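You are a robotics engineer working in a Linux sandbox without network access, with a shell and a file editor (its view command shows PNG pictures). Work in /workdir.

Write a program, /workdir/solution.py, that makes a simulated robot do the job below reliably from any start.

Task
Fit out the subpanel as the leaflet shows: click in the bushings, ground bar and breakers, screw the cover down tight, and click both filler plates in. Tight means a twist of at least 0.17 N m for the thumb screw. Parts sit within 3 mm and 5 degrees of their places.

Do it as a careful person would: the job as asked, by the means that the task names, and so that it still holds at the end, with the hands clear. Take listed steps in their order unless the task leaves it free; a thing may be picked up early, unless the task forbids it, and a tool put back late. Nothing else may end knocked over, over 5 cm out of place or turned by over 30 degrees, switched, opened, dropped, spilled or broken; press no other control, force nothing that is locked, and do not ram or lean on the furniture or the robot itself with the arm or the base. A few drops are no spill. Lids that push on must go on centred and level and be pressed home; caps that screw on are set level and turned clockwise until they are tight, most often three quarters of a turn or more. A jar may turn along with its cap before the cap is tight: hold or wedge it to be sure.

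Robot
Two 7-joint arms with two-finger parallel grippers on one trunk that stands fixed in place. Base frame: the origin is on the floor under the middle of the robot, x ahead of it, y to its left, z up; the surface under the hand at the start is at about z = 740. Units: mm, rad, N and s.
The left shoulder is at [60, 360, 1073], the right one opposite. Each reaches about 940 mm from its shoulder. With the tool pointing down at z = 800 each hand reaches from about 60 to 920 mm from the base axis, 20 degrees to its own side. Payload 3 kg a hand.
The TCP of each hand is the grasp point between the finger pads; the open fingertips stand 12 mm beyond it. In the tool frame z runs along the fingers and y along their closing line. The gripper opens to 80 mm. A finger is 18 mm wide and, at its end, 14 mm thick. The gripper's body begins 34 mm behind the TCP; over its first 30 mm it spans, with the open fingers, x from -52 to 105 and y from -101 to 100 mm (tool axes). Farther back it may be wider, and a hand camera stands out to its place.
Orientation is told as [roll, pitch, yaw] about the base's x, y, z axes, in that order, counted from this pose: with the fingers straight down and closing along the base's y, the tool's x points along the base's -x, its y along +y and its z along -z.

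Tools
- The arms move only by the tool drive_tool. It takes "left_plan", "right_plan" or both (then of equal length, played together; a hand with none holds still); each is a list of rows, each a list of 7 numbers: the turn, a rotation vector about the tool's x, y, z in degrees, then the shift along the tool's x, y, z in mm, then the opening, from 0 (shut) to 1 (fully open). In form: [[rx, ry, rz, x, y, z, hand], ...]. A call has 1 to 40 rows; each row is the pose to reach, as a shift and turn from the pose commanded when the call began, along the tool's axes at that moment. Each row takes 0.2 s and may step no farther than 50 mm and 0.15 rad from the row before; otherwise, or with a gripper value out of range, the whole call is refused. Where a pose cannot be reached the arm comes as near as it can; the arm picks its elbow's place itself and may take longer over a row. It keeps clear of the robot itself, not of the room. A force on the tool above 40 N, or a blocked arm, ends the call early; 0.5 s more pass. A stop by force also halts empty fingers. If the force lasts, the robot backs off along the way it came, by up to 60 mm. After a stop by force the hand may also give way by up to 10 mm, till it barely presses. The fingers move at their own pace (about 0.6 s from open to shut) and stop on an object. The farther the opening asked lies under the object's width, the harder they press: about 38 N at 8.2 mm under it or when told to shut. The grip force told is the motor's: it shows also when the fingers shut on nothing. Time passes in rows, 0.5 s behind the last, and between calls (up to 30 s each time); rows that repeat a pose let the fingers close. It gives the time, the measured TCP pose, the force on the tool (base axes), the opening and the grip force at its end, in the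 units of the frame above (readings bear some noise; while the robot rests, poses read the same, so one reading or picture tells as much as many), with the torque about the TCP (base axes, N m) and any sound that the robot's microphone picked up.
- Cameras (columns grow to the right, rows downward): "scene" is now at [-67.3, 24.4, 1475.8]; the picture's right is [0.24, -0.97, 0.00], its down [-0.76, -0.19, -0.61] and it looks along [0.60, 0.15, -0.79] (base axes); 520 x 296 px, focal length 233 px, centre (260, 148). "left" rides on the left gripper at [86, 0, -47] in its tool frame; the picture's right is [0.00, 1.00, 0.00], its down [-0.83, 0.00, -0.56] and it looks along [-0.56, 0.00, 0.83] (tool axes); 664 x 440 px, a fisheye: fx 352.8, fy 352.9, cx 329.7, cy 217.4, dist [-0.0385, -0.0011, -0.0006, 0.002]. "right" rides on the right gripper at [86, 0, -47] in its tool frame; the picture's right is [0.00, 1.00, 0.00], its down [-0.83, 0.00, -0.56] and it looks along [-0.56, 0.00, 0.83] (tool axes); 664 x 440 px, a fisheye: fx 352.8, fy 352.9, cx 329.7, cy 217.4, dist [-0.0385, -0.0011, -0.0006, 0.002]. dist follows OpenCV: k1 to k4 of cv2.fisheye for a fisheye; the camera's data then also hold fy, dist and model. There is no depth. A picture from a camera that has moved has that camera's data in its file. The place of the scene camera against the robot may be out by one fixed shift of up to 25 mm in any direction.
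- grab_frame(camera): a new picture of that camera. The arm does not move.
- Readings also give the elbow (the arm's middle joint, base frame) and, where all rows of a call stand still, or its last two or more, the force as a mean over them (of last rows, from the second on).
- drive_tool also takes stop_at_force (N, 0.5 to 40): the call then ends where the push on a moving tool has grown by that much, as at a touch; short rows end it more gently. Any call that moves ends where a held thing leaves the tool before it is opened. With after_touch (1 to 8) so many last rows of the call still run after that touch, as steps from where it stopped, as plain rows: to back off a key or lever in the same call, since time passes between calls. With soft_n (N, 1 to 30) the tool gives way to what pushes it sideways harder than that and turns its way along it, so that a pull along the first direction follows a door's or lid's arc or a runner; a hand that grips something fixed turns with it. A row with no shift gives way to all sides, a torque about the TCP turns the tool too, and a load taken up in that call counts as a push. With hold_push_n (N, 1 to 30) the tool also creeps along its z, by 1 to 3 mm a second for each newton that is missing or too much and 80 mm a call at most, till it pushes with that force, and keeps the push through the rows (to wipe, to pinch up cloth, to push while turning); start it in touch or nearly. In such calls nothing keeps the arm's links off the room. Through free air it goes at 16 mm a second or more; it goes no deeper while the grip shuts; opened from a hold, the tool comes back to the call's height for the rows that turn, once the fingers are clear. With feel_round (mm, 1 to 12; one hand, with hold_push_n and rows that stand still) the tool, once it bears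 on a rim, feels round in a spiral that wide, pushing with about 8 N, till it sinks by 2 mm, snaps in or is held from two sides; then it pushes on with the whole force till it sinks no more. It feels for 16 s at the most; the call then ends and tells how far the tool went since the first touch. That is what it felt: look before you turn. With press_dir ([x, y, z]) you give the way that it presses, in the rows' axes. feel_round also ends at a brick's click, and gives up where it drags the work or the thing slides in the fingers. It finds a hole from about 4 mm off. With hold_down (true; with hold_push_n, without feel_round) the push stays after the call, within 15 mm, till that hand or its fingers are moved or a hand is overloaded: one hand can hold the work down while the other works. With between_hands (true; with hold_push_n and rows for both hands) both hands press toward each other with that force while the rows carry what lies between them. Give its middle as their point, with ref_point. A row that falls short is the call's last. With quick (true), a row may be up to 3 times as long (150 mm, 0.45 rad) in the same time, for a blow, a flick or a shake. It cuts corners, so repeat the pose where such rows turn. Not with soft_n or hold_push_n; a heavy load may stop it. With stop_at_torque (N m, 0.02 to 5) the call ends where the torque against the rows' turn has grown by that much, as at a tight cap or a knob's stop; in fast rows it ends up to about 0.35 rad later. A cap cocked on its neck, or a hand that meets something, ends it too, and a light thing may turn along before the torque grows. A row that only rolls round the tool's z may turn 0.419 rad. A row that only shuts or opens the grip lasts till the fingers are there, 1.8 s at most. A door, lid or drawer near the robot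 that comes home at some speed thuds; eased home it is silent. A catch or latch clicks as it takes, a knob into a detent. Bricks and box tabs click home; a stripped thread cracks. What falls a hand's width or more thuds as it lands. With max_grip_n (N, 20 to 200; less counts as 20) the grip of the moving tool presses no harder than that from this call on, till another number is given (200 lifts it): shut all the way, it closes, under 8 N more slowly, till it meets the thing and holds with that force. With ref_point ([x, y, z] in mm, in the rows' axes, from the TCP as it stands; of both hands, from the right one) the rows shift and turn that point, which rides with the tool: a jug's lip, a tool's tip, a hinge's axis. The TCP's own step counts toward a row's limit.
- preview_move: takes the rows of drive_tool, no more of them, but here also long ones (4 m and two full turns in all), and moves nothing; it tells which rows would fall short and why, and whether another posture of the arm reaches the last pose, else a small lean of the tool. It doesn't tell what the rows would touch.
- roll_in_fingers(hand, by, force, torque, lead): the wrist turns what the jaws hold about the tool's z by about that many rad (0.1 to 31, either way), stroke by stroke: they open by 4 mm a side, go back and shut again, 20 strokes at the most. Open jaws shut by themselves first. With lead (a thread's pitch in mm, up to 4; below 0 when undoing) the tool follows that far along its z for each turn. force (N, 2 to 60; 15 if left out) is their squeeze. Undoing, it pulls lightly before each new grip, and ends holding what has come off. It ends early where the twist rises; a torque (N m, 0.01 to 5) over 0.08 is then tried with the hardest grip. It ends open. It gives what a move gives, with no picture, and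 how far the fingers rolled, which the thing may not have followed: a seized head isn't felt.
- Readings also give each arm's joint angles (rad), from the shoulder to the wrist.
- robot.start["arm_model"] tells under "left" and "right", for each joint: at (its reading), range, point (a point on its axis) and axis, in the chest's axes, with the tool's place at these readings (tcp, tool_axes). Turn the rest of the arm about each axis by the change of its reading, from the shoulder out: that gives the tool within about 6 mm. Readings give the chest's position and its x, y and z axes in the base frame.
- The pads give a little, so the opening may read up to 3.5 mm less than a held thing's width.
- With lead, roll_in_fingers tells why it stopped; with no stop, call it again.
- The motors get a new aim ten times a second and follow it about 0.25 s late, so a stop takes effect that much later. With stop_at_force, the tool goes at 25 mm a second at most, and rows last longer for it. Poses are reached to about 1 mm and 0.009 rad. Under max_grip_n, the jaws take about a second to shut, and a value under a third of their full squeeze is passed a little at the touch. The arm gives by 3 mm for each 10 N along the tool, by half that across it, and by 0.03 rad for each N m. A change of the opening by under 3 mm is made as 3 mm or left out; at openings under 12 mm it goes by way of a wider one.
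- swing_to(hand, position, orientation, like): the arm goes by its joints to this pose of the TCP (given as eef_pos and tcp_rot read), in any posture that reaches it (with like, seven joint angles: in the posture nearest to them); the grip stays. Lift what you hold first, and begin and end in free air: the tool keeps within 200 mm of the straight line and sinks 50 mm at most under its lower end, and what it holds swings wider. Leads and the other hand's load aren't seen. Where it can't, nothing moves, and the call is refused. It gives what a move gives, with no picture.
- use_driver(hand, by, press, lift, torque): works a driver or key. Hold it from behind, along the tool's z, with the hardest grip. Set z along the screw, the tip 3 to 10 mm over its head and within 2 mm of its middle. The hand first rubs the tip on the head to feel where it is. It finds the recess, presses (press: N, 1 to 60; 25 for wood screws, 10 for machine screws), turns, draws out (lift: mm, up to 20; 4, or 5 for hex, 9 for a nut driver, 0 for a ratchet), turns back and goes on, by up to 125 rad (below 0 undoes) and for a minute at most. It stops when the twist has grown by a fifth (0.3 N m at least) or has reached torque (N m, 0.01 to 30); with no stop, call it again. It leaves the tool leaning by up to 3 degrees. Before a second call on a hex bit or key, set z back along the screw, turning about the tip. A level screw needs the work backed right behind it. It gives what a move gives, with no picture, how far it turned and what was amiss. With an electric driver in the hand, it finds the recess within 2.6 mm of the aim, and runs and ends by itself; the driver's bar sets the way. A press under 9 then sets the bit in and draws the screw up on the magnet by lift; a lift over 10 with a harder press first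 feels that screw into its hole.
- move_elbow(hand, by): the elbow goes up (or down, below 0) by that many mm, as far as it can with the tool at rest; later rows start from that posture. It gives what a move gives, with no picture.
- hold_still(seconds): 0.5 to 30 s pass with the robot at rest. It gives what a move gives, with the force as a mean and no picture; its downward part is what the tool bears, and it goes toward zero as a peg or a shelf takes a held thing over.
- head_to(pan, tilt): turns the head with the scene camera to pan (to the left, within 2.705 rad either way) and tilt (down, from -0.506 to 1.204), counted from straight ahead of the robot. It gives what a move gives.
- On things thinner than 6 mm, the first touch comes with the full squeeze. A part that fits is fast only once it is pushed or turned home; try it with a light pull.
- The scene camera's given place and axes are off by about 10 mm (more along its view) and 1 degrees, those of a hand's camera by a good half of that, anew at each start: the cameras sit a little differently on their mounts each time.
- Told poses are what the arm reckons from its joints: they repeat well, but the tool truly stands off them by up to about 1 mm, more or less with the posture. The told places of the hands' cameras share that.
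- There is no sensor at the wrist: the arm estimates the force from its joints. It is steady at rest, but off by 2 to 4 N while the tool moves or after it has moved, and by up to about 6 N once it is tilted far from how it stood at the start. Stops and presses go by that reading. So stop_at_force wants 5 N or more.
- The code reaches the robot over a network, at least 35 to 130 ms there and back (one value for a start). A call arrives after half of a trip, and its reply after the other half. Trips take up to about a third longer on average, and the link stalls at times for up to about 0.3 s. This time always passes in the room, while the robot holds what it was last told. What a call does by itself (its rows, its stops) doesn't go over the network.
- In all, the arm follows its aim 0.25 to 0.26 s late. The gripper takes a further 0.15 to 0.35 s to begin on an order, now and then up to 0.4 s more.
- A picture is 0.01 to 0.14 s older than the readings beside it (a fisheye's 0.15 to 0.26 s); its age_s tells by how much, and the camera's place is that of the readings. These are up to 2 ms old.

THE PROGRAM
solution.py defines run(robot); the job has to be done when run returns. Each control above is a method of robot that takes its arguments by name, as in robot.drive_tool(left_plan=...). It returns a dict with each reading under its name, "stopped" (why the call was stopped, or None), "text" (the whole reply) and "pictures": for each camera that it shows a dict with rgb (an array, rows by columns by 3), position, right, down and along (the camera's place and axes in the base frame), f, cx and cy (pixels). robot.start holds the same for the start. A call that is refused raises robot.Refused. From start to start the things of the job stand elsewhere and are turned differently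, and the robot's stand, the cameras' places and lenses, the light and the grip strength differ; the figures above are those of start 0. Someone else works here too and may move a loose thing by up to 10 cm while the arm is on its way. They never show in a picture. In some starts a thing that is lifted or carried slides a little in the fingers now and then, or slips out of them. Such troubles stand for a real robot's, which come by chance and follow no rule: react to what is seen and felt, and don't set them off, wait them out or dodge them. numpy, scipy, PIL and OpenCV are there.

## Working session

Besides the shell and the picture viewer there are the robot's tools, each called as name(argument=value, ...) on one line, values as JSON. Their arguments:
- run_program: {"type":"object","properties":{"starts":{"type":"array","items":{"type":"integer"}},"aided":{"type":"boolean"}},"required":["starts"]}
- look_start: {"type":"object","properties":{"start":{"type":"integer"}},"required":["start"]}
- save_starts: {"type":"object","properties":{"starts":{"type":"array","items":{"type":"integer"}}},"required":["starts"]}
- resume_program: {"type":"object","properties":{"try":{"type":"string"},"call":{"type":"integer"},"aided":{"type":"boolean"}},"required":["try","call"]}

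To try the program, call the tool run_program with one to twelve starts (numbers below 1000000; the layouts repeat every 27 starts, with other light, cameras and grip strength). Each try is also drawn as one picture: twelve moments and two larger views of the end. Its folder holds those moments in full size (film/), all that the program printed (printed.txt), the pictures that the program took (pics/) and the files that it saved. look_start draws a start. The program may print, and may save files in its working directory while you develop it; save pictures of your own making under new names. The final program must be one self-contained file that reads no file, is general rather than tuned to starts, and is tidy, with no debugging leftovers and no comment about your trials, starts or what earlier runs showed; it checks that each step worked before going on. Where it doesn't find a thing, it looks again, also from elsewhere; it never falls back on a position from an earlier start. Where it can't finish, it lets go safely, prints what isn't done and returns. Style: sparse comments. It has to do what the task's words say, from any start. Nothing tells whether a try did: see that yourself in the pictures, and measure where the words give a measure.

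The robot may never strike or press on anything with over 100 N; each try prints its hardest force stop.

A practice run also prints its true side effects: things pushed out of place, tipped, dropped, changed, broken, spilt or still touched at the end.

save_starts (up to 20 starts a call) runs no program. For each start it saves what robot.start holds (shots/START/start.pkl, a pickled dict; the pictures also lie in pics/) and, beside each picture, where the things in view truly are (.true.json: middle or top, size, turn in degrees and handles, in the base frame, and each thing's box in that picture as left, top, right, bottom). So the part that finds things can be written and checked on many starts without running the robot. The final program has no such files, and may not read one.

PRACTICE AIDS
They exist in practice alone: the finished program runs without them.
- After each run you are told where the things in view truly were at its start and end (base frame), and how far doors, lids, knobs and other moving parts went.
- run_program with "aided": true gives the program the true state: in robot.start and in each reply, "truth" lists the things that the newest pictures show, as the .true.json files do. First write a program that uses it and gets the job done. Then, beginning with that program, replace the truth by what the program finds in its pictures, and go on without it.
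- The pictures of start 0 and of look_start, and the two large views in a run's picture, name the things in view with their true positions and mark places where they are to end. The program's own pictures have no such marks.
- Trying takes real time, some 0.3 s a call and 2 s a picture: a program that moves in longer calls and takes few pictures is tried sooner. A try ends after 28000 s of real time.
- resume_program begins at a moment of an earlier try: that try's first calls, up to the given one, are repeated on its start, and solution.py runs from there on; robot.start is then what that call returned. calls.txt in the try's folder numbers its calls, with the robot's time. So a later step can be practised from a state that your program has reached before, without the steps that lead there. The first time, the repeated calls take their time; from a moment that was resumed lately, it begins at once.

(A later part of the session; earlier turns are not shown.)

```bash
cd /workdir && cat src/g_job.py
```

```text
# ---------------------------------------------------------------- the job

def view_pose(x, y, height, heading, slant):
    """The tool pose that has the hand's camera at this place, looking that far off the vertical."""
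    return (shift(x, y, TABLE_Z + height) @ turn(Z, heading * DEG) @ turn(Y, (34.2 - slant) * DEG) @ pose(DOWN)
            @ shift(-CAMERA[:3, 3]))


CALIBRATION = {
    side: [(370 - 86 * np.cos(a * DEG), y - 86 * np.sin(a * DEG), 167, a, 34.2) for a in (-90, 0, 90, 180)]
    + [(370 + 50 * np.cos(a * DEG), y + 50 * np.sin(a * DEG), 240, a, 0) for a in (135, 45, -45, -135)]
    for side, y in (("left", 100), ("right", 30))}
OVERVIEW = {
    "left": [(570, 100, 330, -90, 5), (780, 80, 410, 180, 5), (820, 300, 410, 180, 0), (800, 520, 400, 180, 10),
             (600, 330, 330, 90, 10), (600, 620, 330, -90, 10), (330, 560, 330, 0, 20), (330, 320, 330, 0, 25)],
    "right": [(330, -80, 330, 30, 20), (570, -100, 330, 90, 10), (790, -90, 410, 180, 5), (850, -280, 410, 180, -5),
              (830, -500, 400, 180, 10), (600, -330, 330, -90, 5), (600, -580, 330, 90, 20), (330, -320, 330, 0, 25),
              (330, -560, 330, 20, 20)],
}
IN_THE_PADS = [1, 3, 5]     # a held thing can only turn about the closing line and slide along the pads


# How each part goes in: the height over its seat at which it is still free, the height under which it has
# entered, the places to try in the box's frame, and how far to feel round from each.
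Entry = collections.namedtuple("Entry", "free entered offsets spiral")
ENTRIES = {
    BUSHING: Entry(12, 3.8, [(0, 0), (0, -2)], 4),
    BAR: Entry(15, 6.5, [(0, 0), (1.4, 0), (-1.4, 0), (0, -1.5), (2.8, -0.7), (-2.8, -0.7), (1.4, -1.5), (-1.4, -1.5)], 0),
    NARROW: Entry(18, 3.0, [(1.2, 0), (2.5, 0)], 3),
    WIDE: Entry(18, 3.0, [(0.8, 0), (2.5, 0)], 3),
    COVER: Entry(18, 2.0, [(0, 0), (-1, 1), (-1, -1)], 3),
    SCREW: Entry(15, 4.0, [(0, 0), (1, 1)], 4),
    FILLER: Entry(12, 3.0, [(0, 0), (1, 0)], 3),
}
# Where fingertips press each part home, and their gap. On a breaker one finger bears, clear of its controls.
TOPS = {
    BUSHING: (shift(0, 0, 23) @ turn(Z, np.pi / 2), 0),
    BAR: (shift(0, 2, 16) @ turn(Z, np.pi / 2), 0),
    NARROW: (shift(0, 9, 55.5), 31),
    WIDE: (shift(0, 9, 55.5), 31),
    FILLER: (shift(0, 0, 22.3), 0),
}
PATIENCE = 40       # steps in which one more part has to be fitted; troubles and searches count for more


class Job:
    def __init__(self, robot):
        self.robot, self.scene, self.groups, self.ear = robot, Scene(), seats(), Ear()
        self.arms = [Arm(robot, side, self.ear) for side in ("left", "right")]
        self.attempt = None     # the stop that is being tried
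        self.banned = []        # sides and tool poses that have led to trouble
        self.unsure = []        # places to look at again
        self.searches = 0
        self.given_up = 0       # catches that would not take again

    def filled(self):
        return [seat for group in self.groups for seat in group if seat.done]

    def other(self, arm):
        return next(a for a in self.arms if a is not arm)

    def planner(self):
        return Planner(self.scene, self.arms, next((a.thing for a in self.arms if a.thing), None), banned=self.banned)

    # ------------------------------------------------------------ getting about

    def swing(self, arm, T, q):
        """Takes an arm to a pose and posture; where a swing is refused, it goes a part of the way straight."""
        def tool_at(posture):
            return arm.kinematics.forward(posture[None])[0][0]

        for _ in range(7):
            way = self.planner().way(arm, q)
            if way is None:
                break
            try:
                for via in way:
                    arm.swing(T if via is way[-1] else tool_at(via), via)
            except self.robot.Refused:
                part = tool_at(arm.q + (via - arm.q) * min(1, 0.4 / np.abs(via - arm.q).max()))
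                if not arm.go(part, 25) or apart(arm.T, part)[0] > 25:
                    break
            if np.all(np.array(apart(arm.T, T)) < (12, 0.1)):
                return
        raise Trouble(f"the {arm.side} arm finds no clear way")

    def park(self, arm):
        T = shift(300, 680 * arm.sign, 1080) @ pose(DOWN)
        if apart(arm.T, T)[0] > 30:
            self.swing(arm, T, arm.kinematics.solve(T)[0][0])

    def travel(self, arm, T, q):
        if np.any(np.array(apart(arm.T, T)) > (3, 0.03)):
            self.park(self.other(arm))
            self.swing(arm, T, q)

    def approach(self, stop):
        self.attempt = stop
        self.travel(stop.arm, stop.before, stop.q)

    def clear_off(self, arm):
        """Lifts a hand, with whatever it holds, well over the work."""
        height = np.clip(TABLE_Z + 170 - arm.T[2, 3], 0, HOVER)
        if height > 5 and self.draw_back(arm, min(25, height) * Z):
            arm.rise(height - min(25, height), 25)

    def draw_back(self, arm, way):
        """Takes the hand off the work, edging toward the box's middle if it catches there."""
        goal, inward = shift(way) @ arm.T, unit((self.scene.box.middle - arm.T[:3, 3]) * (1, 1, 0))
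        for k in range(4):
            if arm.go(shift(2 * k * inward) @ goal, 6, stop_at_force=12 + 4 * k):
                return True
            arm.go(shift(2 * inward - Z) @ arm.T)
        return False

    # ------------------------------------------------------------ looking

    def pictures_from(self, arm, places):
        views = []
        for T, q in places:
            try:
                self.travel(arm, T, q)
            except Trouble:
                continue
            views.append(arm.look())
        return views

    def survey(self):
        """Pictures of the whole table; the first round also shows how the cameras sit."""
        views = []
        for arm in self.arms:
            fresh = not arm.mount.any()
            poses = np.array([view_pose(*place) for place in CALIBRATION[arm.side] * fresh + OVERVIEW[arm.side]])
            postures, found = arm.kinematics.solve(poses)
            mine = self.pictures_from(arm, zip(poses[found], postures[found]))
            if fresh:
                arm.calibrate(mine)
            views += mine
        if not self.scene.box and not self.scene.find_large(views):
            raise Trouble("the box or its cover is not to be seen")
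        self.scene.find_parts(views)
        for place in self.scene.doubtful(views)[:6]:
            if self.scene.lacking():
                self.look_round(place)

    def views_round(self, target):
        planner, views = Planner(self.scene, self.arms), []
        start = 2.4 * self.searches
        for arm in sorted(self.arms, key=lambda a: -a.sign * (target[1] - 20)):
            for radius, height in ((100, 270), (200, 330)):
                for a in start + np.arange(5) * 0.4 * np.pi:
                    eye = target + (radius * np.cos(a), radius * np.sin(a), height)
                    found = len(views) < 5 and planner.viewpoint(arm, eye, target)
                    views += self.pictures_from(arm, [found] if found else [])
            if len(views) >= 3:
                break
        return views

    def look_round(self, place):
        """Looks at a place from several sides and brings the scene up to date there."""
        views = self.views_round(np.r_[place[:2], TABLE_Z])
        if views:
            self.scene.find_parts(views, place)
        self.note("look", None, None, self.scene.lacking(), shift(place))

    def search(self):
        self.searches += 1
        self.survey()

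    def note(self, *_):
        pass

    # ------------------------------------------------------------ handling

    def grip(self, thing, stop, goal):
        arm = stop.arm
        error = inv(arm.T) @ goal
        arm.set_fingers(0)
        if not arm.holds(stop.width):
            self.note("miss", None, None, arm.gap, error)
            arm.set_fingers(stop.opening)
            raise Trouble(f"the {arm.side} hand did not get hold of the {thing.name}")
        slid = np.zeros(6)
        slid[IN_THE_PADS] = np.r_[rotvec(error), error[:3, 3]][IN_THE_PADS]
        arm.thing, arm.hold, arm.width, arm.dangling = thing, twist(slid) @ stop.hold, stop.width, False

    def release(self, arm, opening):
        arm.thing.T = arm.T @ arm.hold
        arm.thing = None
        arm.set_fingers(opening)

    def go_down_to(self, thing, stop):
        """Brings the fingers down beside a thing, by a last look from over it. Returns the tool's pose, or
        None if the look calls for a new plan."""
        arm, planned, name = stop.arm, thing.T, thing.name
        self.approach(stop)
        arm.opening = stop.opening
        arm.go(stop.before)
        seen = self.scene.confirm(thing, [arm.look()])
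        if seen is False:
            raise Trouble(f"the {name} is not where it was")
        self.note("pick", thing, thing.T, thing.share, inv(planned) @ thing.T)
        upright_and_round = thing.shape.round and abs(planned[2, 2]) > 0.9 and thing.T[2, 2] * planned[2, 2] > 0
        goal = (shift((thing.T - planned)[:3, 3]) if upright_and_round else thing.T @ inv(planned)) @ stop.T
        if thing.name != name or np.any(np.array(apart(goal, stop.T)) > (3.5, 0.08)):
            return None
        arm.go(raised(goal, 85), 25)
        if not arm.lower(goal) and (stop.end is None or apart(arm.T, goal)[0] > 6):
            self.note("met", None, None, arm.force, inv(goal) @ arm.T)
            raise Trouble(f"the {arm.side} hand met something on its way to the {name}")
        return goal

    def pick(self, thing, stop):
        goal = self.go_down_to(thing, stop)
        if goal is None:
            return False
        self.grip(thing, stop, goal)
        self.scene.loose.remove(thing)
        stop.arm.rise(15, 5)
        stop.arm.rise(HOVER - 15, 25)
        if stop.arm.stopped:
            raise Trouble(f"the {thing.name} caught on something")
        return True

    def push(self, thing, stop):
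        arm, way = stop.arm, (stop.end - stop.T)[:3, 3]
        if self.go_down_to(thing, stop) is None:
            return
        self.unsure.append(thing.middle + way)
        self.scene.loose.remove(thing)
        if arm.stopped:
            arm.rise(1.5)
        arm.go(shift(way) @ arm.T, 5, stop_at_force=10)
        self.note("pushed", None, None, arm.stopped, inv(stop.end) @ arm.T)
        arm.go(shift(-4 * unit(way)) @ arm.T)
        self.clear_off(arm)

    def put_down(self, stop):
        arm, thing = stop.arm, stop.arm.thing
        self.approach(stop)
        if arm.T[2, 3] > stop.T[2, 3] + 85:
            arm.go(raised(stop.T, 85), 25)
        if arm.T[2, 3] > stop.T[2, 3] + 14 and not arm.lower(raised(stop.T, 14)):
            if arm.T[2, 3] > stop.T[2, 3] + 30 and not arm.dangling or not arm.stopped:
                raise Trouble(f"the {thing.name} met something on its way down")
        else:
            arm.rise(-16, 1.5, stop_at_force=5)
        self.note("down", None, None, arm.T[2, 3] - stop.T[2, 3], inv(stop.T) @ arm.T)
        self.release(arm, stop.opening)
        thing.T = thing.shape.settled(stop.T @ stop.hold, TABLE_Z)
        self.scene.loose.append(thing)
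        if arm.T[2, 3] > stop.T[2, 3] + 5:
            self.unsure.append(thing.middle)
        arm.rise(30, 8)
        arm.rise(HOVER - 30)

    def pass_over(self, give, take):
        giver, taker, thing = give.arm, take.arm, give.arm.thing
        self.attempt = give
        self.travel(giver, give.T, give.q)
        giver.settle(give.T)
        self.swing(taker, take.before, take.q)
        taker.opening = take.opening
        goal = giver.T @ giver.hold @ inv(take.hold)
        try:
            taker.settle(goal @ shift(0, 0, -45))
            if not taker.lower(goal):
                raise Trouble("the hands met in passing")
            self.grip(thing, take, goal)
        except Trouble:
            taker.go(take.before, 15)
            self.park(taker)
            raise
        self.release(giver, give.opening)
        giver.step(shift(0, 0, -25), 8)
        giver.step(shift(0, 0, -75))
        self.park(giver)
        taker.step(shift(0, 0, -30), 10)

    # ------------------------------------------------------------ fitting

    def enter(self, arm, goal):
        """Feels the held part into its seat. Those that are gripped deep enough are clicked in at once."""
        shape, axes = arm.thing.shape, self.scene.box.T[:3, :2]
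        entry = ENTRIES[shape]
        beside = shift(axes @ (3 if shape in (NARROW, WIDE) else 0, 0)) @ goal
        arm.go(raised(beside, 80), 25)
        if not arm.lower(raised(beside, entry.free + 4)) and arm.T[2, 3] - goal[2, 3] > entry.free + 12:
            return False
        for offset in entry.offsets:
            arm.settle(shift(*(axes @ offset)[:2], max(entry.free, arm.T[2, 3] - goal[2, 3] - 2)) @ goal)
            arm.feel(arm.T[2, 3] - goal[2, 3] + 4)
            self.note("feel", arm.thing, None, arm.T[2, 3] - goal[2, 3], shift((arm.T - goal)[:3, 3] @ self.scene.box.T[:3, :3]))
            for _ in range(2 * bool(entry.spiral)):
                if arm.T[2, 3] - goal[2, 3] > entry.entered and not self.ear.clicked:
                    arm.feel_round(entry.spiral)
                    self.note("round", arm.thing, None, arm.T[2, 3] - goal[2, 3], shift((arm.T - goal)[:3, 3] @ self.scene.box.T[:3, :3]))
            height = arm.T[2, 3] - goal[2, 3]
            if shape in (NARROW, WIDE, FILLER):
                if height < 13 and self.press(arm) and arm.T[2, 3] - goal[2, 3] < 10:
                    return True
            elif height < entry.entered:
                return True
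            arm.go(raised(arm.T, max(goal[2, 3] + entry.free - arm.T[2, 3], 0) + 5), 5)
        return False

    def press(self, arm):
        """Pushes down, harder and harder, till something clicks. Returns whether it did."""
        for force in (12, 20, 28, 36):
            arm.rise(-force / 2.2 - 3, 1.5, stop_at_force=force)
            self.note("press", None, None, (force, self.ear.clicked), arm.T)
            if self.ear.clicked:
                break
        return self.ear.clicked

    def install(self, stop):
        arm, thing, seat = stop.arm, stop.arm.thing, stop.seat
        self.approach(stop)
        self.ear.clicked = False
        if not self.enter(arm, stop.T):
            raise Trouble(f"the {thing.name} does not go into {seat.place}")
        arm.rise(1.5)
        self.release(arm, stop.width + (3.5 if seat.shape is BUSHING else 6))
        felt = (thing.T - self.scene.box.T @ seat.home)[:3, 3] * (1, 1, 0) * (seat.shape is SCREW)
        thing.T = shift(felt) @ self.scene.box.T @ seat.home
        seat.tries, seat.thing, seat.done = 0, thing, self.ear.clicked and seat.shape in (NARROW, WIDE, FILLER, BUSHING)
        self.scene.fitted.append(thing)
        self.draw_back(arm, -30 * arm.T[:3, 2] if seat.shape is BAR else 30 * Z)
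        if seat.done or seat.shape in (BAR, SCREW):
            self.clear_off(arm)

    def touch(self, T, gap=0):
        """Lets the fingertips down on a place, closing along its y. Returns the arm and the height it feels."""
        stop = self.planner().above(np.array([T @ from_above(0, flip=flip) for flip in (0, 1)]))
        if not stop:
            raise Trouble("no hand reaches a part to press it")
        arm = stop.arm
        if np.abs(stop.q - arm.q).max() > 0.7 or np.linalg.norm((arm.T - stop.T)[:2, 3]) > 25:
            for each in self.arms:
                self.clear_off(each)
            self.approach(stop)
        arm.go(raised(stop.T, 50), 25)
        arm.set_fingers(gap)
        self.ear.clicked = False
        if arm.lower(raised(stop.T, 12)):
            arm.feel(18)
        self.note("touch", None, None, arm.T[2, 3] - stop.T[2, 3], arm.T)
        return arm, arm.T[2, 3] - stop.T[2, 3]

    def press_home(self, seat):
        """Presses on a part in its seat. Returns whether it clicked, or else lies as low as it should."""
        place, gap = TOPS[seat.shape]
        arm, height = self.touch(seat.thing.T @ place, gap)
        top = arm.T[2, 3] - height
        if -3 < height < 9:
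            self.press(arm)
        home = abs(arm.T[2, 3] - top) < (3 if self.ear.clicked or seat.done else 1)
        self.draw_back(arm, 25 * Z)
        self.clear_off(arm)
        return home

    def lies_flat(self, seat):
        for x, y in ((-120, -75), (-120, 75), (120, 75), (120, -75)):
            arm, height = self.touch(seat.thing.T @ shift(x, y, 10))
            self.clear_off(arm)
            if abs(height) > 3:
                return False
        return True

    def straddle(self, thing, poses, opening, rolling=False):
        """Lets open fingers down round a fitted thing, in one of these poses. Returns the arm."""
        stop = self.planner().above(thing.T @ np.array(poses), rolling)
        if not stop:
            raise Trouble(f"no hand reaches the {thing.name}")
        arm = stop.arm
        self.approach(stop)
        arm.opening = opening
        arm.go(raised(stop.T, 45), 25)
        arm.settle(raised(stop.T, 22))
        if not arm.lower(stop.T):
            self.clear_off(arm)
            raise Trouble(f"the fingers met the {thing.name}")
        return arm

    def centre_cover(self):
        """Slides the cover to the ends of its play and halfway back; off centre, it would make the filler
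        plates bear on the last breaker."""
        cover = next(seat.thing for seat in self.filled() if seat.shape is COVER)
        arm = self.straddle(cover, [T for T, _ in FITTING[COVER]], 23)
        arm.set_fingers(0)
        for way, back in ((-cover.T[:3, 1], 0.55), (-cover.T[:3, 0], 0.8)):
            for _ in range(2):
                arm.go(shift(5 * way) @ arm.T, 0.5, stop_at_force=6)
                self.note("end", None, None, arm.stopped is not None, inv(cover.T) @ arm.T @ pose(DOWN))
            end = arm.T[:3, 3] @ way
            for _ in range(14):
                if end - arm.T[:3, 3] @ way < back:
                    arm.go(shift(-0.3 * way) @ arm.T)
            self.note("middle", None, None, arm.force @ cover.T[:3, :3], inv(cover.T) @ arm.T @ pose(DOWN))
        arm.set_fingers(23)
        self.draw_back(arm, 25 * Z)
        self.clear_off(arm)

    def screw_down(self, seat):
        """Turns a screw that stands in its hole till it is tight. Returns whether it is."""
        if not any(each.shape is SCREW for each in self.filled()):
            self.centre_cover()
        arm = self.straddle(seat.thing, SCREW.alike @ from_above(27), 38, rolling=True)
        for _ in range(4):
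            arm.read(self.robot.roll_in_fingers(hand=arm.side, by=20, torque=0.22, lead=1.0))
            if arm.stopped:
                break
        tight = "torque" in (arm.stopped or "")
        self.note("roll", None, None, arm.stopped, arm.T)
        arm.set_fingers(0)
        tight &= arm.holds(24)
        arm.send([turn(Z, 0.03 * k) for k in range(1, 16)], stop_at_torque=0.35)
        self.note("twist", None, None, (arm.stopped, arm.gap, [l for l in arm.text.splitlines() if arm.side + "_wrist_torque" in l]), arm.T)
        arm.set_fingers(38)
        self.clear_off(arm)
        return tight

    def finish(self, seat):
        """Makes a part fast that has been set into its seat; one that won't is loose again."""
        seat.done = {SCREW: self.screw_down, COVER: self.lies_flat}.get(seat.shape, self.press_home)(seat)
        seat.tries = 0 if seat.done else seat.tries + 1
        if seat.tries > 1:
            thing, seat.thing = seat.thing, None
            self.scene.fitted.remove(thing)
            self.unsure.append(thing.middle)
        if not seat.done:
            raise Trouble(f"the {seat.name} is not fast in {seat.place}")

    def unlatched(self):
        """How many of the parts that click in are not held by their catches just now."""
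        return sum(seat.shape in TOPS for seat in self.filled()) - self.ear.caught - self.given_up

    def press_again(self):
        """Presses the parts in reach, beginning where a catch has let go, till every catch holds again."""
        covered = any(seat.shape is COVER for seat in self.filled())
        in_reach = [seat for seat in self.filled() if seat.shape in (NARROW, WIDE, FILLER) or seat.shape in TOPS and not covered]
        waiting, heard = [], self.ear.last_pop
        for _ in range(3 * len(in_reach) + 6):
            if self.unlatched() <= 0:
                return
            if not waiting or heard is not self.ear.last_pop:
                heard = self.ear.last_pop
                place = self.scene.fitted[-1].middle if heard is None else heard
                waiting = sorted(in_reach, key=lambda seat: np.linalg.norm((seat.thing.middle - place)[:2]))
            self.finish(waiting.pop(0))
        self.given_up += max(self.unlatched(), 0)

    # ------------------------------------------------------------ the order of work

    def advance(self, group):
        """Takes one part a step on its way into one of a group's free seats."""
        for banned, margin in ((self.banned, 1.0), (self.banned, 0.4), ([], 1.0), ([], 0.4)):
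            choice = choose(self.scene, self.arms, group, banned, margin)
            if choice:
                self.banned = banned
                break
        else:
            self.unsure += [t.middle for t in self.scene.loose if t.name == group[0].name][:1]
            raise Trouble(f"no hand can get at a {group[0].name}")
        thing, stop, hindered = choice
        arm = stop.arm
        self.unsure.append(thing.middle)
        picked = self.pick(thing, stop) if stop.end is None else self.push(thing, stop)
        self.unsure.pop(0)
        if not picked:
            return
        planner = self.planner()
        if hindered:
            stop = planner.to_table(arm, arm.hold, arm.width, away=hindered.middle)
        else:
            stop = planner.onward(arm, arm.hold, arm.width, group)
        if isinstance(stop, tuple):
            self.pass_over(*stop)
            arm = self.other(arm)
            stop = planner.onward(arm, arm.hold, arm.width, group, passed=True)
        if not stop:
            raise Trouble(f"there is nowhere to take the {thing.name}")
        (self.install if stop.seat else self.put_down)(stop)

    def mend(self):
        """Empties the hands and looks again wherever things may have moved."""
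        for arm in self.arms:
            if arm.thing:
                stop = self.planner().nearest_place(arm)
                if not stop or stop.before is not arm.T:
                    self.clear_off(arm)
                stop = stop or self.planner().to_table(arm, arm.hold, arm.width)
                if not stop:
                    raise Trouble(f"there is nowhere to set the {arm.thing.name} down")
                self.put_down(stop)
                self.scene.loose.pop()
                self.unsure.append(stop.T[:3, 3])
        while self.unsure:
            for arm in self.arms:
                self.clear_off(arm)
            place = self.unsure[-1]
            self.unsure = [p for p in self.unsure if np.linalg.norm((p - place)[:2]) > 70]
            self.look_round(place)

    def step(self):
        """Does the next thing that the job needs. Returns False when there is nothing left to do."""
        self.attempt = None
        self.mend()
        group = next(([s for s in group if not s.done] for group in self.groups if not all(s.done for s in group)), [])
        started = [seat for seat in group if seat.thing]
        if not self.scene.box:
            self.survey()
        elif started:
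            self.finish(started[0])
        elif self.unlatched() > 0:
            self.press_again()
        elif not group:
            return False
        elif group[0].name in self.scene.lacking() and (self.searches < 2 or all(t.name != group[0].name for t in self.scene.loose)):
            self.search()
        else:
            self.advance(group)
        return True

    def run(self):
        best, patience = 0, PATIENCE
        while patience > 0:
            try:
                searches = self.searches
                if not self.step():
                    break
                patience -= 1 + 7 * (self.searches - searches)
            except Lost as lost:
                print(lost)
                lost.arm.take_stock()
                self.unsure.append(lost.arm.T[:3, 3])
                patience -= 1
            except Trouble as trouble:
                print(trouble)
                if self.attempt:
                    self.banned = self.banned[-9:] + [(self.attempt.arm.side, self.attempt.T)]
                patience -= 3
            if len(self.filled()) > best:
                best, patience, self.searches, self.banned = best + 1, PATIENCE, 0, []
        self.withdraw()
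        for seat in itertools.chain(*self.groups):
            if not seat.done:
                print(f"not done: {seat.name} in {seat.place}")
        if self.unlatched() + self.given_up > 0:
            print("not done: a part has come out of its catch and did not click back in")

    def withdraw(self):
        """Lets go of everything and takes the hands clear."""
        self.unsure = []
        for arm in self.arms * 2:
            try:
                if arm.thing:
                    self.mend()
                self.clear_off(arm)
                self.park(arm)
            except Lost:
                arm.thing = None
            except Trouble as trouble:
                print(trouble)


def run(robot):
    Job(robot).run()
```

```bash
cd /workdir && cat src/a_core.py src/d_arm.py hooks.py
```

```text
"""Fits out a subpanel: bushings, ground bar, breakers, cover, thumb screws and filler plates."""
import collections
import copy
import dataclasses
import functools
import itertools

import cv2
import numpy as np
from scipy import ndimage
from scipy.optimize import least_squares
from scipy.spatial import ConvexHull, KDTree
from scipy.spatial.transform import Rotation

X, Y, Z = np.eye(3)
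DOWN = np.diag([-1.0, 1.0, -1.0])
DEG = np.pi / 180
TABLE_Z = 740.0


class Trouble(Exception):
    """A step went wrong in a way that a new look and a new plan may mend."""


# ---------------------------------------------------------------- poses

def unit(v):
    v = np.asarray(v, float)
    return v / (np.linalg.norm(v, axis=-1, keepdims=True) + 1e-12)


def pose(R=None, p=(0, 0, 0)):
    T = np.eye(4)
    if R is not None:
        T[:3, :3] = R
    T[:3, 3] = p
    return T


def shift(*p):
    return pose(None, p if len(p) == 3 else p[0])


def turn(axis, angle=1.0):
    return pose(Rotation.from_rotvec(np.asarray(axis, float) * angle).as_matrix())


def twist(v):
    return pose(Rotation.from_rotvec(v[:3]).as_matrix(), v[3:])


def about(point, T):
    return shift(point) @ T @ shift(-np.asarray(point))


def inv(T):
    return np.linalg.inv(T)


def apply(T, points):
    return np.asarray(points, float) @ np.swapaxes(T[..., :3, :3], -1, -2) + (
        T[..., None, :3, 3] if T.ndim > 2 else T[:3, 3])


def rotvec(T):
    return Rotation.from_matrix(T[..., :3, :3]).as_rotvec()


def apart(A, B):
    """Distance and angle between two poses."""
    return np.linalg.norm(A[:3, 3] - B[:3, 3]), np.linalg.norm(rotvec(inv(A) @ B))


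def raised(T, height):
    return shift(0, 0, height) @ T


def flat(points):
    """Points in a plane as complex numbers."""
    return points[..., 0] + 1j * points[..., 1]


# ---------------------------------------------------------------- arm kinematics

class Kinematics:
    def __init__(self, model, chest):
        self.at = np.array(model["at"])
        self.low, self.high = np.array(model["range"]).T
        self.points = apply(chest, model["point"])
        self.axes = unit(np.array(model["axis"]) @ chest[:3, :3].T)
        self.tool = chest @ pose(Rotation.from_matrix(np.array(model["tool_axes"]).T).as_matrix(), model["tcp"])
        self.cross = np.cross(np.eye(3), self.axes[:, None])
        self.sense = np.sign(self.axes[0, 2])

    def forward(self, q):
        """Tool poses, joint points and joint axes for a batch of postures."""
        n = len(q)
        R, p = np.tile(np.eye(3), (n, 1, 1)), np.zeros((n, 3))
        points, axes = np.zeros((n, 7, 3)), np.zeros((n, 7, 3))
        for j, K in enumerate(self.cross):
            points[:, j], axes[:, j] = R @ self.points[j] + p, R @ self.axes[j]
            a = (q[:, j] - self.at[j])[:, None, None]
            R = R @ (np.eye(3) + np.sin(a) * K + (1 - np.cos(a)) * (K @ K))
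            p = points[:, j] - R @ self.points[j]
        T = np.tile(np.eye(4), (n, 1, 1))
        T[:, :3, :3], T[:, :3, 3] = R @ self.tool[:3, :3], R @ self.tool[:3, 3] + p
        return T, points, axes

    def refine(self, goals, q, steps=25, roll_freely=False):
        """Damped least squares from the given postures. Returns the postures and which reach their goal."""
        q = q.copy()
        low, high = self.low + 0.12, self.high - 0.12
        low[3] = 0.50
        for step in range(steps + 1):
            T, points, axes = self.forward(q)
            error = np.c_[(goals[:, :3, 3] - T[:, :3, 3]) / 300,
                          rotvec(goals[:, :3, :3] @ T[:, :3, :3].transpose(0, 2, 1))]
            size = np.linalg.norm(error, axis=1)
            if step == steps or np.all(size < 1e-3):
                break
            J = np.concatenate([np.cross(axes, T[:, None, :3, 3] - points) / 300, axes], axis=2)
            free = np.clip(np.minimum(q - low, high - q) / 0.25, 0.04, 1) * [1, 1, 0.3, 1, 1, 1, 1]
            JW = J * free[:, :, None]
            damping = (1e-4 + 0.05 * size ** 2)[:, None, None] * np.eye(6)
            move = (JW @ np.linalg.solve(J.transpose(0, 2, 1) @ JW + damping, error[:, :, None]))[:, :, 0]
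            q += move * np.minimum(1, 0.5 / (np.abs(move).max(1, keepdims=True) + 1e-9))
            if roll_freely:
                q[:, :6] = np.clip(q[:, :6], low[:6], high[:6])
            else:
                q = np.clip(q, low, high)
        if roll_freely:
            middle = (low[6] + high[6]) / 2
            q[:, 6] = (q[:, 6] - middle + np.pi) % (2 * np.pi) - np.pi + middle
        return q, (size < 4e-3) & (q[:, 6] >= low[6]) & (q[:, 6] <= high[6])

    def may_reach(self, goals):
        return np.linalg.norm(goals[:, :3, 3] - 207 * goals[:, :3, 2] - self.points[0], axis=1) < 812

    def solve(self, goals):
        """Elbow-up postures for a batch of tool poses, and which of them were found."""
        goals = np.asarray(goals).reshape(-1, 4, 4)
        best, found = np.tile(self.at, (len(goals), 1)), np.zeros(len(goals), bool)
        flange = goals[:, :3, 3] - 207 * goals[:, :3, 2] - self.points[0]
        for swivel, wrist in ((0, 0), (0.8, 0.8), (-0.8, -0.8), (0.4, -1.5), (-0.4, 1.5)):
            todo = np.flatnonzero(self.may_reach(goals) & ~found)
            if not len(todo):
                break
            q = np.tile([0, 0.3, swivel, 1.9, wrist, 0.9, 0.0], (len(todo), 1))
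            q[:, 0] = self.sense * np.arctan2(flange[todo, 1], flange[todo, 0]) - 0.6 * swivel
            T, _, axes = self.forward(q)
            want, have = goals[todo, :3, 0], T[:, :3, 0]
            q[:, 6] = np.arctan2((np.cross(have, want) * axes[:, 6]).sum(1), (have * want).sum(1))
            q, ok = self.refine(goals[todo], q, roll_freely=True)
            ok &= (self.forward(q)[1][:, 3, 2] > self.points[0, 2] - 130) & (np.abs(q[:, 2]) < 1.9)
            best[todo[ok]], found[todo[ok]] = q[ok], True
        return best, found

    def balls(self, q):
        """Spheres that cover the forearm and wrist, as centres (n, k, 3) and radii (k)."""
        T, points, axes = self.forward(q)
        elbow, wrist, side = points[:, 3], points[:, 5], axes[:, 5]
        flange = T[:, :3, 3] - 207 * T[:, :3, 2]
        centres = [elbow, 0.7 * elbow + 0.3 * wrist, 0.35 * elbow + 0.65 * wrist, wrist + 50 * side,
                   wrist - 50 * side, flange, flange + 60 * T[:, :3, 2]]
        return np.stack(centres, axis=1), np.array([100, 85, 95, 62, 62, 60, 52.0])


# ---------------------------------------------------------------- arms

class Lost(Trouble):
    """What a hand held has slipped out of it."""

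    def __init__(self, arm):
        super().__init__(f"the {arm.thing.name} slipped out of the {arm.side} hand")
        self.arm = arm


class Ear:
    """Keeps count of the catches that hold: each snaps as it takes and pops as it lets go."""

    def __init__(self):
        self.clicked, self.caught, self.last_pop = False, 0, None

    def listen(self, reply, place):
        sounds = " ".join(line for line in reply.get("text", "").splitlines() if "heard" in line)
        self.clicked |= "snap" in sounds
        self.caught += sounds.count("snap") - sounds.count("pop")
        if "pop" in sounds:
            self.last_pop = place


class Arm:
    """One arm with its latest readings. Moves are reckoned from the measured pose."""

    def __init__(self, robot, side, ear):
        self.robot, self.side, self.sign, self.ear = robot, side, 1 if side == "left" else -1, ear
        chest = pose(np.array(robot.start["chest axes"]).T, robot.start["chest position"])
        self.kinematics = Kinematics(robot.start["arm_model"][side], chest)
        self.mount, self.offset, self.gains, self.opening = np.zeros(6), np.zeros(3), np.ones(3), 80.0
        self.thing, self.hold, self.width, self.dangling = None, None, 0.0, False
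        self.read(robot.start)

    def read(self, reply):
        def value(name):
            return np.array(reply[f"{self.side}_{name}"], float)
        self.T = pose(Rotation.from_euler("xyz", value("tcp_rot")).as_matrix() @ DOWN, value("eef_pos"))
        self.q, self.gap, self.force = value("joint angles"), float(value("finger_gap")), value("wrist_force")
        self.stopped, self.text = reply.get("stopped"), reply.get("text", "")
        self.ear.listen(reply, self.T[:3, 3])
        if self.thing and self.opening == 0 and (not self.holds(self.width) or "left the tool" in self.text):
            raise Lost(self)

    def holds(self, width):
        return max(0.5 * width, width - 5) < self.gap < width + 2.5

    def take_stock(self):
        """After a slip: lets the fingers finish closing, and keeps whatever still hangs in them."""
        thing, self.thing = self.thing, None
        self.read(self.robot.hold_still(seconds=1.0))
        if self.gap > 2:
            self.thing, self.width, self.dangling = thing, self.gap, True

    def send(self, rows, **options):
        """Plays poses given in the tool's present frame."""
        plan = [[*(rotvec(T) / DEG).tolist(), *T[:3, 3].tolist(), float(np.clip(self.opening / 80, 0, 1))] for T in rows]
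        self.read(self.robot.drive_tool(**{f"{self.side}_plan": plan}, **options))

    def step(self, move, stride=40.0, **options):
        """A straight move given in the tool's frame; False if something stopped it."""
        vector = np.r_[rotvec(move), move[:3, 3]]
        count = int(np.ceil(max(np.linalg.norm(vector[3:]) / stride, np.linalg.norm(vector[:3]) / 0.12, 1)))
        self.send([twist(vector * (k + 1) / min(count, 40)) for k in range(min(count, 40))], **options)
        return not self.stopped

    def go(self, goal, stride=40.0, **options):
        return self.step(inv(self.T) @ goal, stride, **options)

    def rise(self, height, stride=40.0, **options):
        return self.go(raised(self.T, height), stride, **options)

    def settle(self, goal):
        for _ in range(3):
            self.go(goal, 25)
            if np.all(np.array(apart(self.T, goal)) < (0.45, 0.005)):
                break

    def lower(self, goal):
        """Goes to a pose with care; False if it met something on the way."""
        for _ in range(2):
            if self.go(goal, 10, stop_at_force=8) or apart(self.T, goal)[0] < 2.5:
                return apart(self.T, goal)[0] < 4
        return False

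    def feel(self, depth, force=7):
        """Goes down till it touches, and stays there with a light push. Returns whether it touched."""
        if self.rise(-depth, 1.5, stop_at_force=force):
            return False
        self.rise(-2.5)
        return True

    def feel_round(self, radius):
        self.send([np.eye(4)] * 2, hold_push_n=10, feel_round=radius, press_dir=(-self.T[2, :3]).tolist())

    def set_fingers(self, opening, **options):
        self.opening = opening
        self.send([np.eye(4)], **options)

    def swing(self, goal, q):
        angles = Rotation.from_matrix(goal[:3, :3] @ DOWN).as_euler("xyz")
        self.read(self.robot.swing_to(hand=self.side, position=goal[:3, 3].tolist(), orientation=angles.tolist(),
                                      like=np.asarray(q).tolist()))

    def look(self):
        self.read(self.robot.hold_still(seconds=0.5))
        reply = self.robot.grab_frame(camera=self.side)
        self.ear.listen(reply, self.T[:3, 3])
        picture = reply["pictures"][self.side]
        picture = dict(picture, position=np.array(picture["position"]) - self.offset)
        return View(picture, self.T, self.gap, self.mount, self.gains)

    def calibrate(self, views):
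        self.offset = np.mean([view.told[:3, 3] - (view.tool @ CAMERA)[:3, 3] for view in views], axis=0)
        self.gains = white_balance(views)
        for view in views:
            view.told[:3, 3] -= self.offset
            view.mount(np.zeros(6))
            view.balance(self.gains)
        self.mount = calibrate(views, Grid((200, -750), (1000, 850), 1.5))[0]


# ---- development hooks
import pickle, time, traceback, zlib, base64, os
np.set_printoptions(precision=1, suppress=True, linewidth=170)
QUIET = False; LOG = []; STATE = {'calls': 0, 'pics': 0, 'truth': [], 'time': 0}
class Proxy:
    def __init__(self, robot): self._r = robot; self.start = robot.start; self.Refused = robot.Refused
    def __getattr__(self, name):
        def call(**k):
            STATE['calls'] += 1
            try: r = getattr(self._r, name)(**k)
            except self._r.Refused as e:
                STATE['calls'] -= 1; QUIET or print('   refused', name, str(e)[:60], k.get('hand'), np.array(k.get('position', [])), np.array(k.get('like', []))); raise
            STATE['time'] = r.get('time', STATE['time']); STATE['text'] = r['text']
            if name == 'grab_frame': STATE['truth'] = r.get('truth') or []
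            for l in r['text'].splitlines():
                if 'heard' in l or 'out of reach' in l or 'stopped' in l and 'as much as was asked' not in l: print(f'      [{STATE["calls"]}] {name}', l.split('; the commanded')[0][:150], np.array(r[k['hand'] + '_eef_pos']) if 'hand' in k else '')
            return r
        return call
_look = Arm.look
def look(self):
    v = _look(self); STATE['pics'] += 1; STATE['view'] = v
    LOG.append(dict(kind='view', n=STATE['pics'], call=STATE['calls'], side=self.side, told=v.told.copy(), tool=v.tool, gap=v.gap, mount=self.mount, focal=v.focal, centre=v.centre, dist=v.dist, gains=self.gains))
    return v
Arm.look = look
def pack(t): return (t.shape.name, t.T.copy(), t.colour, t.share)
def note(self, tag, thing, T, value, E):
    txt = f'   [{STATE["calls"]}|{STATE["pics"]}] {tag} {value if not isinstance(value, float) else round(value, 2)} '
    txt += f'{E[:3, 3]} {rotvec(E) / DEG}' if tag not in ('press', 'touch', 'roll', 'twist') else f'{apply(inv(self.scene.box.T), E[:3, 3])}'
    if T is not None:
        LOG.append(dict(kind='fit', tag=tag, n=STATE['pics'], shape=thing.shape.name, T=T, before=thing.T.copy(), E=E, things=[pack(t) for t in self.scene.things if t is not thing]))
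        if STATE['truth'] and tag != 'box':
            m = apply(T, thing.shape.middle); u = min(STATE['truth'], key=lambda u: np.linalg.norm(u['centre'] - m)); txt += f' truth-est {u["centre"] - m} tilt {u["tilt"]}'
    print(txt[:230] if tag not in ('roll', 'twist') else txt)
Job.note = note
def dump(job):
    sc = job.scene; names = [[s.place + s.name for s in g if not s.done] for g in job.groups]
    return dict(box=pack(sc.box), loose=[pack(t) for t in sc.loose], fitted=[pack(t) for t in sc.fitted], fixed=sc.fixed.heights.astype(np.float16), open=np.packbits(sc.open), groups=names,
                arms=[(a.mount, a.offset, a.opening, a.gains) for a in job.arms], calls=STATE['calls'])
def restore(job, d):
    SH = {s.name: s for s in PARTS + [BOX, COVER]}; mk = lambda p: Thing(SH[p[0]], p[1], p[2], p[3]); sc = job.scene
    sc.box, sc.loose, sc.fitted = mk(d['box']), [mk(p) for p in d['loose']], [mk(p) for p in d['fitted']]
    sc.fixed = Relief(TABLE, d['fixed']); sc.open = np.unpackbits(d['open'])[:sc.open.size].reshape(TABLE.shape) > 0
    keep = sum(d['groups'], []); job.groups = [g for g in ([s for s in g if s.place + s.name in keep] for g in job.groups) if g]
    for a, (m, o, g, *w) in zip(job.arms, d['arms']): a.mount, a.offset, a.opening, a.gains = m, o, g, (w or [np.ones(3)])[0]
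    STATE['calls'] = d['calls']
class Done(BaseException): pass
_advance = Job.advance
def advance(self, group):
    LOG.append(dict(kind='state', **dump(self)))
    STATE['steps'] = STATE.get('steps', 0) + 1
    if STATE['steps'] > STEPS or group[0].shape.name == UNTIL: raise Done
    print(f'== call {STATE["calls"]} t={STATE["time"]:.0f} wall={time.time() - STATE["t0"]:.0f}', group[0].name)
    _advance(self, group)
Job.advance = advance
def wrap(name):
    f = getattr(Job, name)
    def g(self, *a, **k):
        st = [s for s in a if isinstance(s, Stop)][-1]
        print(f'  {name}', a[0].name if name in ('pick', 'push') else '', st.arm.side, st.T[:3, 3].round(), 'tilt', int(np.arccos(np.clip(-st.T[2, 2], -1, 1)) / DEG), 'w', st.width, st.seat.place if st.seat else '' if st.end is None else (st.opening, (st.end - st.T)[:3, 3]))
        return f(self, *a, **k)
    setattr(Job, name, g)
for n in ('pick', 'push', 'put_down', 'pass_over', 'install'): wrap(n)
def make_job(robot):
    STATE['t0'] = time.time(); d = None
    if RESUME and robot.start['time'] > 1:
        res = pickle.loads(zlib.decompress(base64.b64decode(RESUME))); d = res[min(res, key=lambda t: abs(t - robot.start['time']))]
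        robot.start.setdefault('arm_model', d['arm_model'])
    job = Job(Proxy(robot))
    if d: restore(job, d)
    if SKIP: job.groups = [g for g in job.groups if g[0].shape.name not in SKIP]
    return job
def main(job): job.run()
def run(robot):
    job = make_job(robot)
    try: main(job)
    except Done: pass
    except Exception: traceback.print_exc(file=__import__('sys').stdout)
    print('END call', STATE['calls'], 't', STATE['time'], 'wall', round(time.time() - STATE['t0']), 'caught', job.ear.caught, 'MB', __import__('resource').getrusage(0).ru_maxrss // 1024)
    pickle.dump(LOG, open('log.pkl', 'wb'))

_print = print
def print(*a, **k):
    import io
    b = io.StringIO(); _print(*a, file=b); line = b.getvalue(); open('full.txt', 'a').write(line)
    if not line.startswith(('  ', '==')) or line.startswith('  File'): _print(f'{STATE["calls"]}', line, end='')
```

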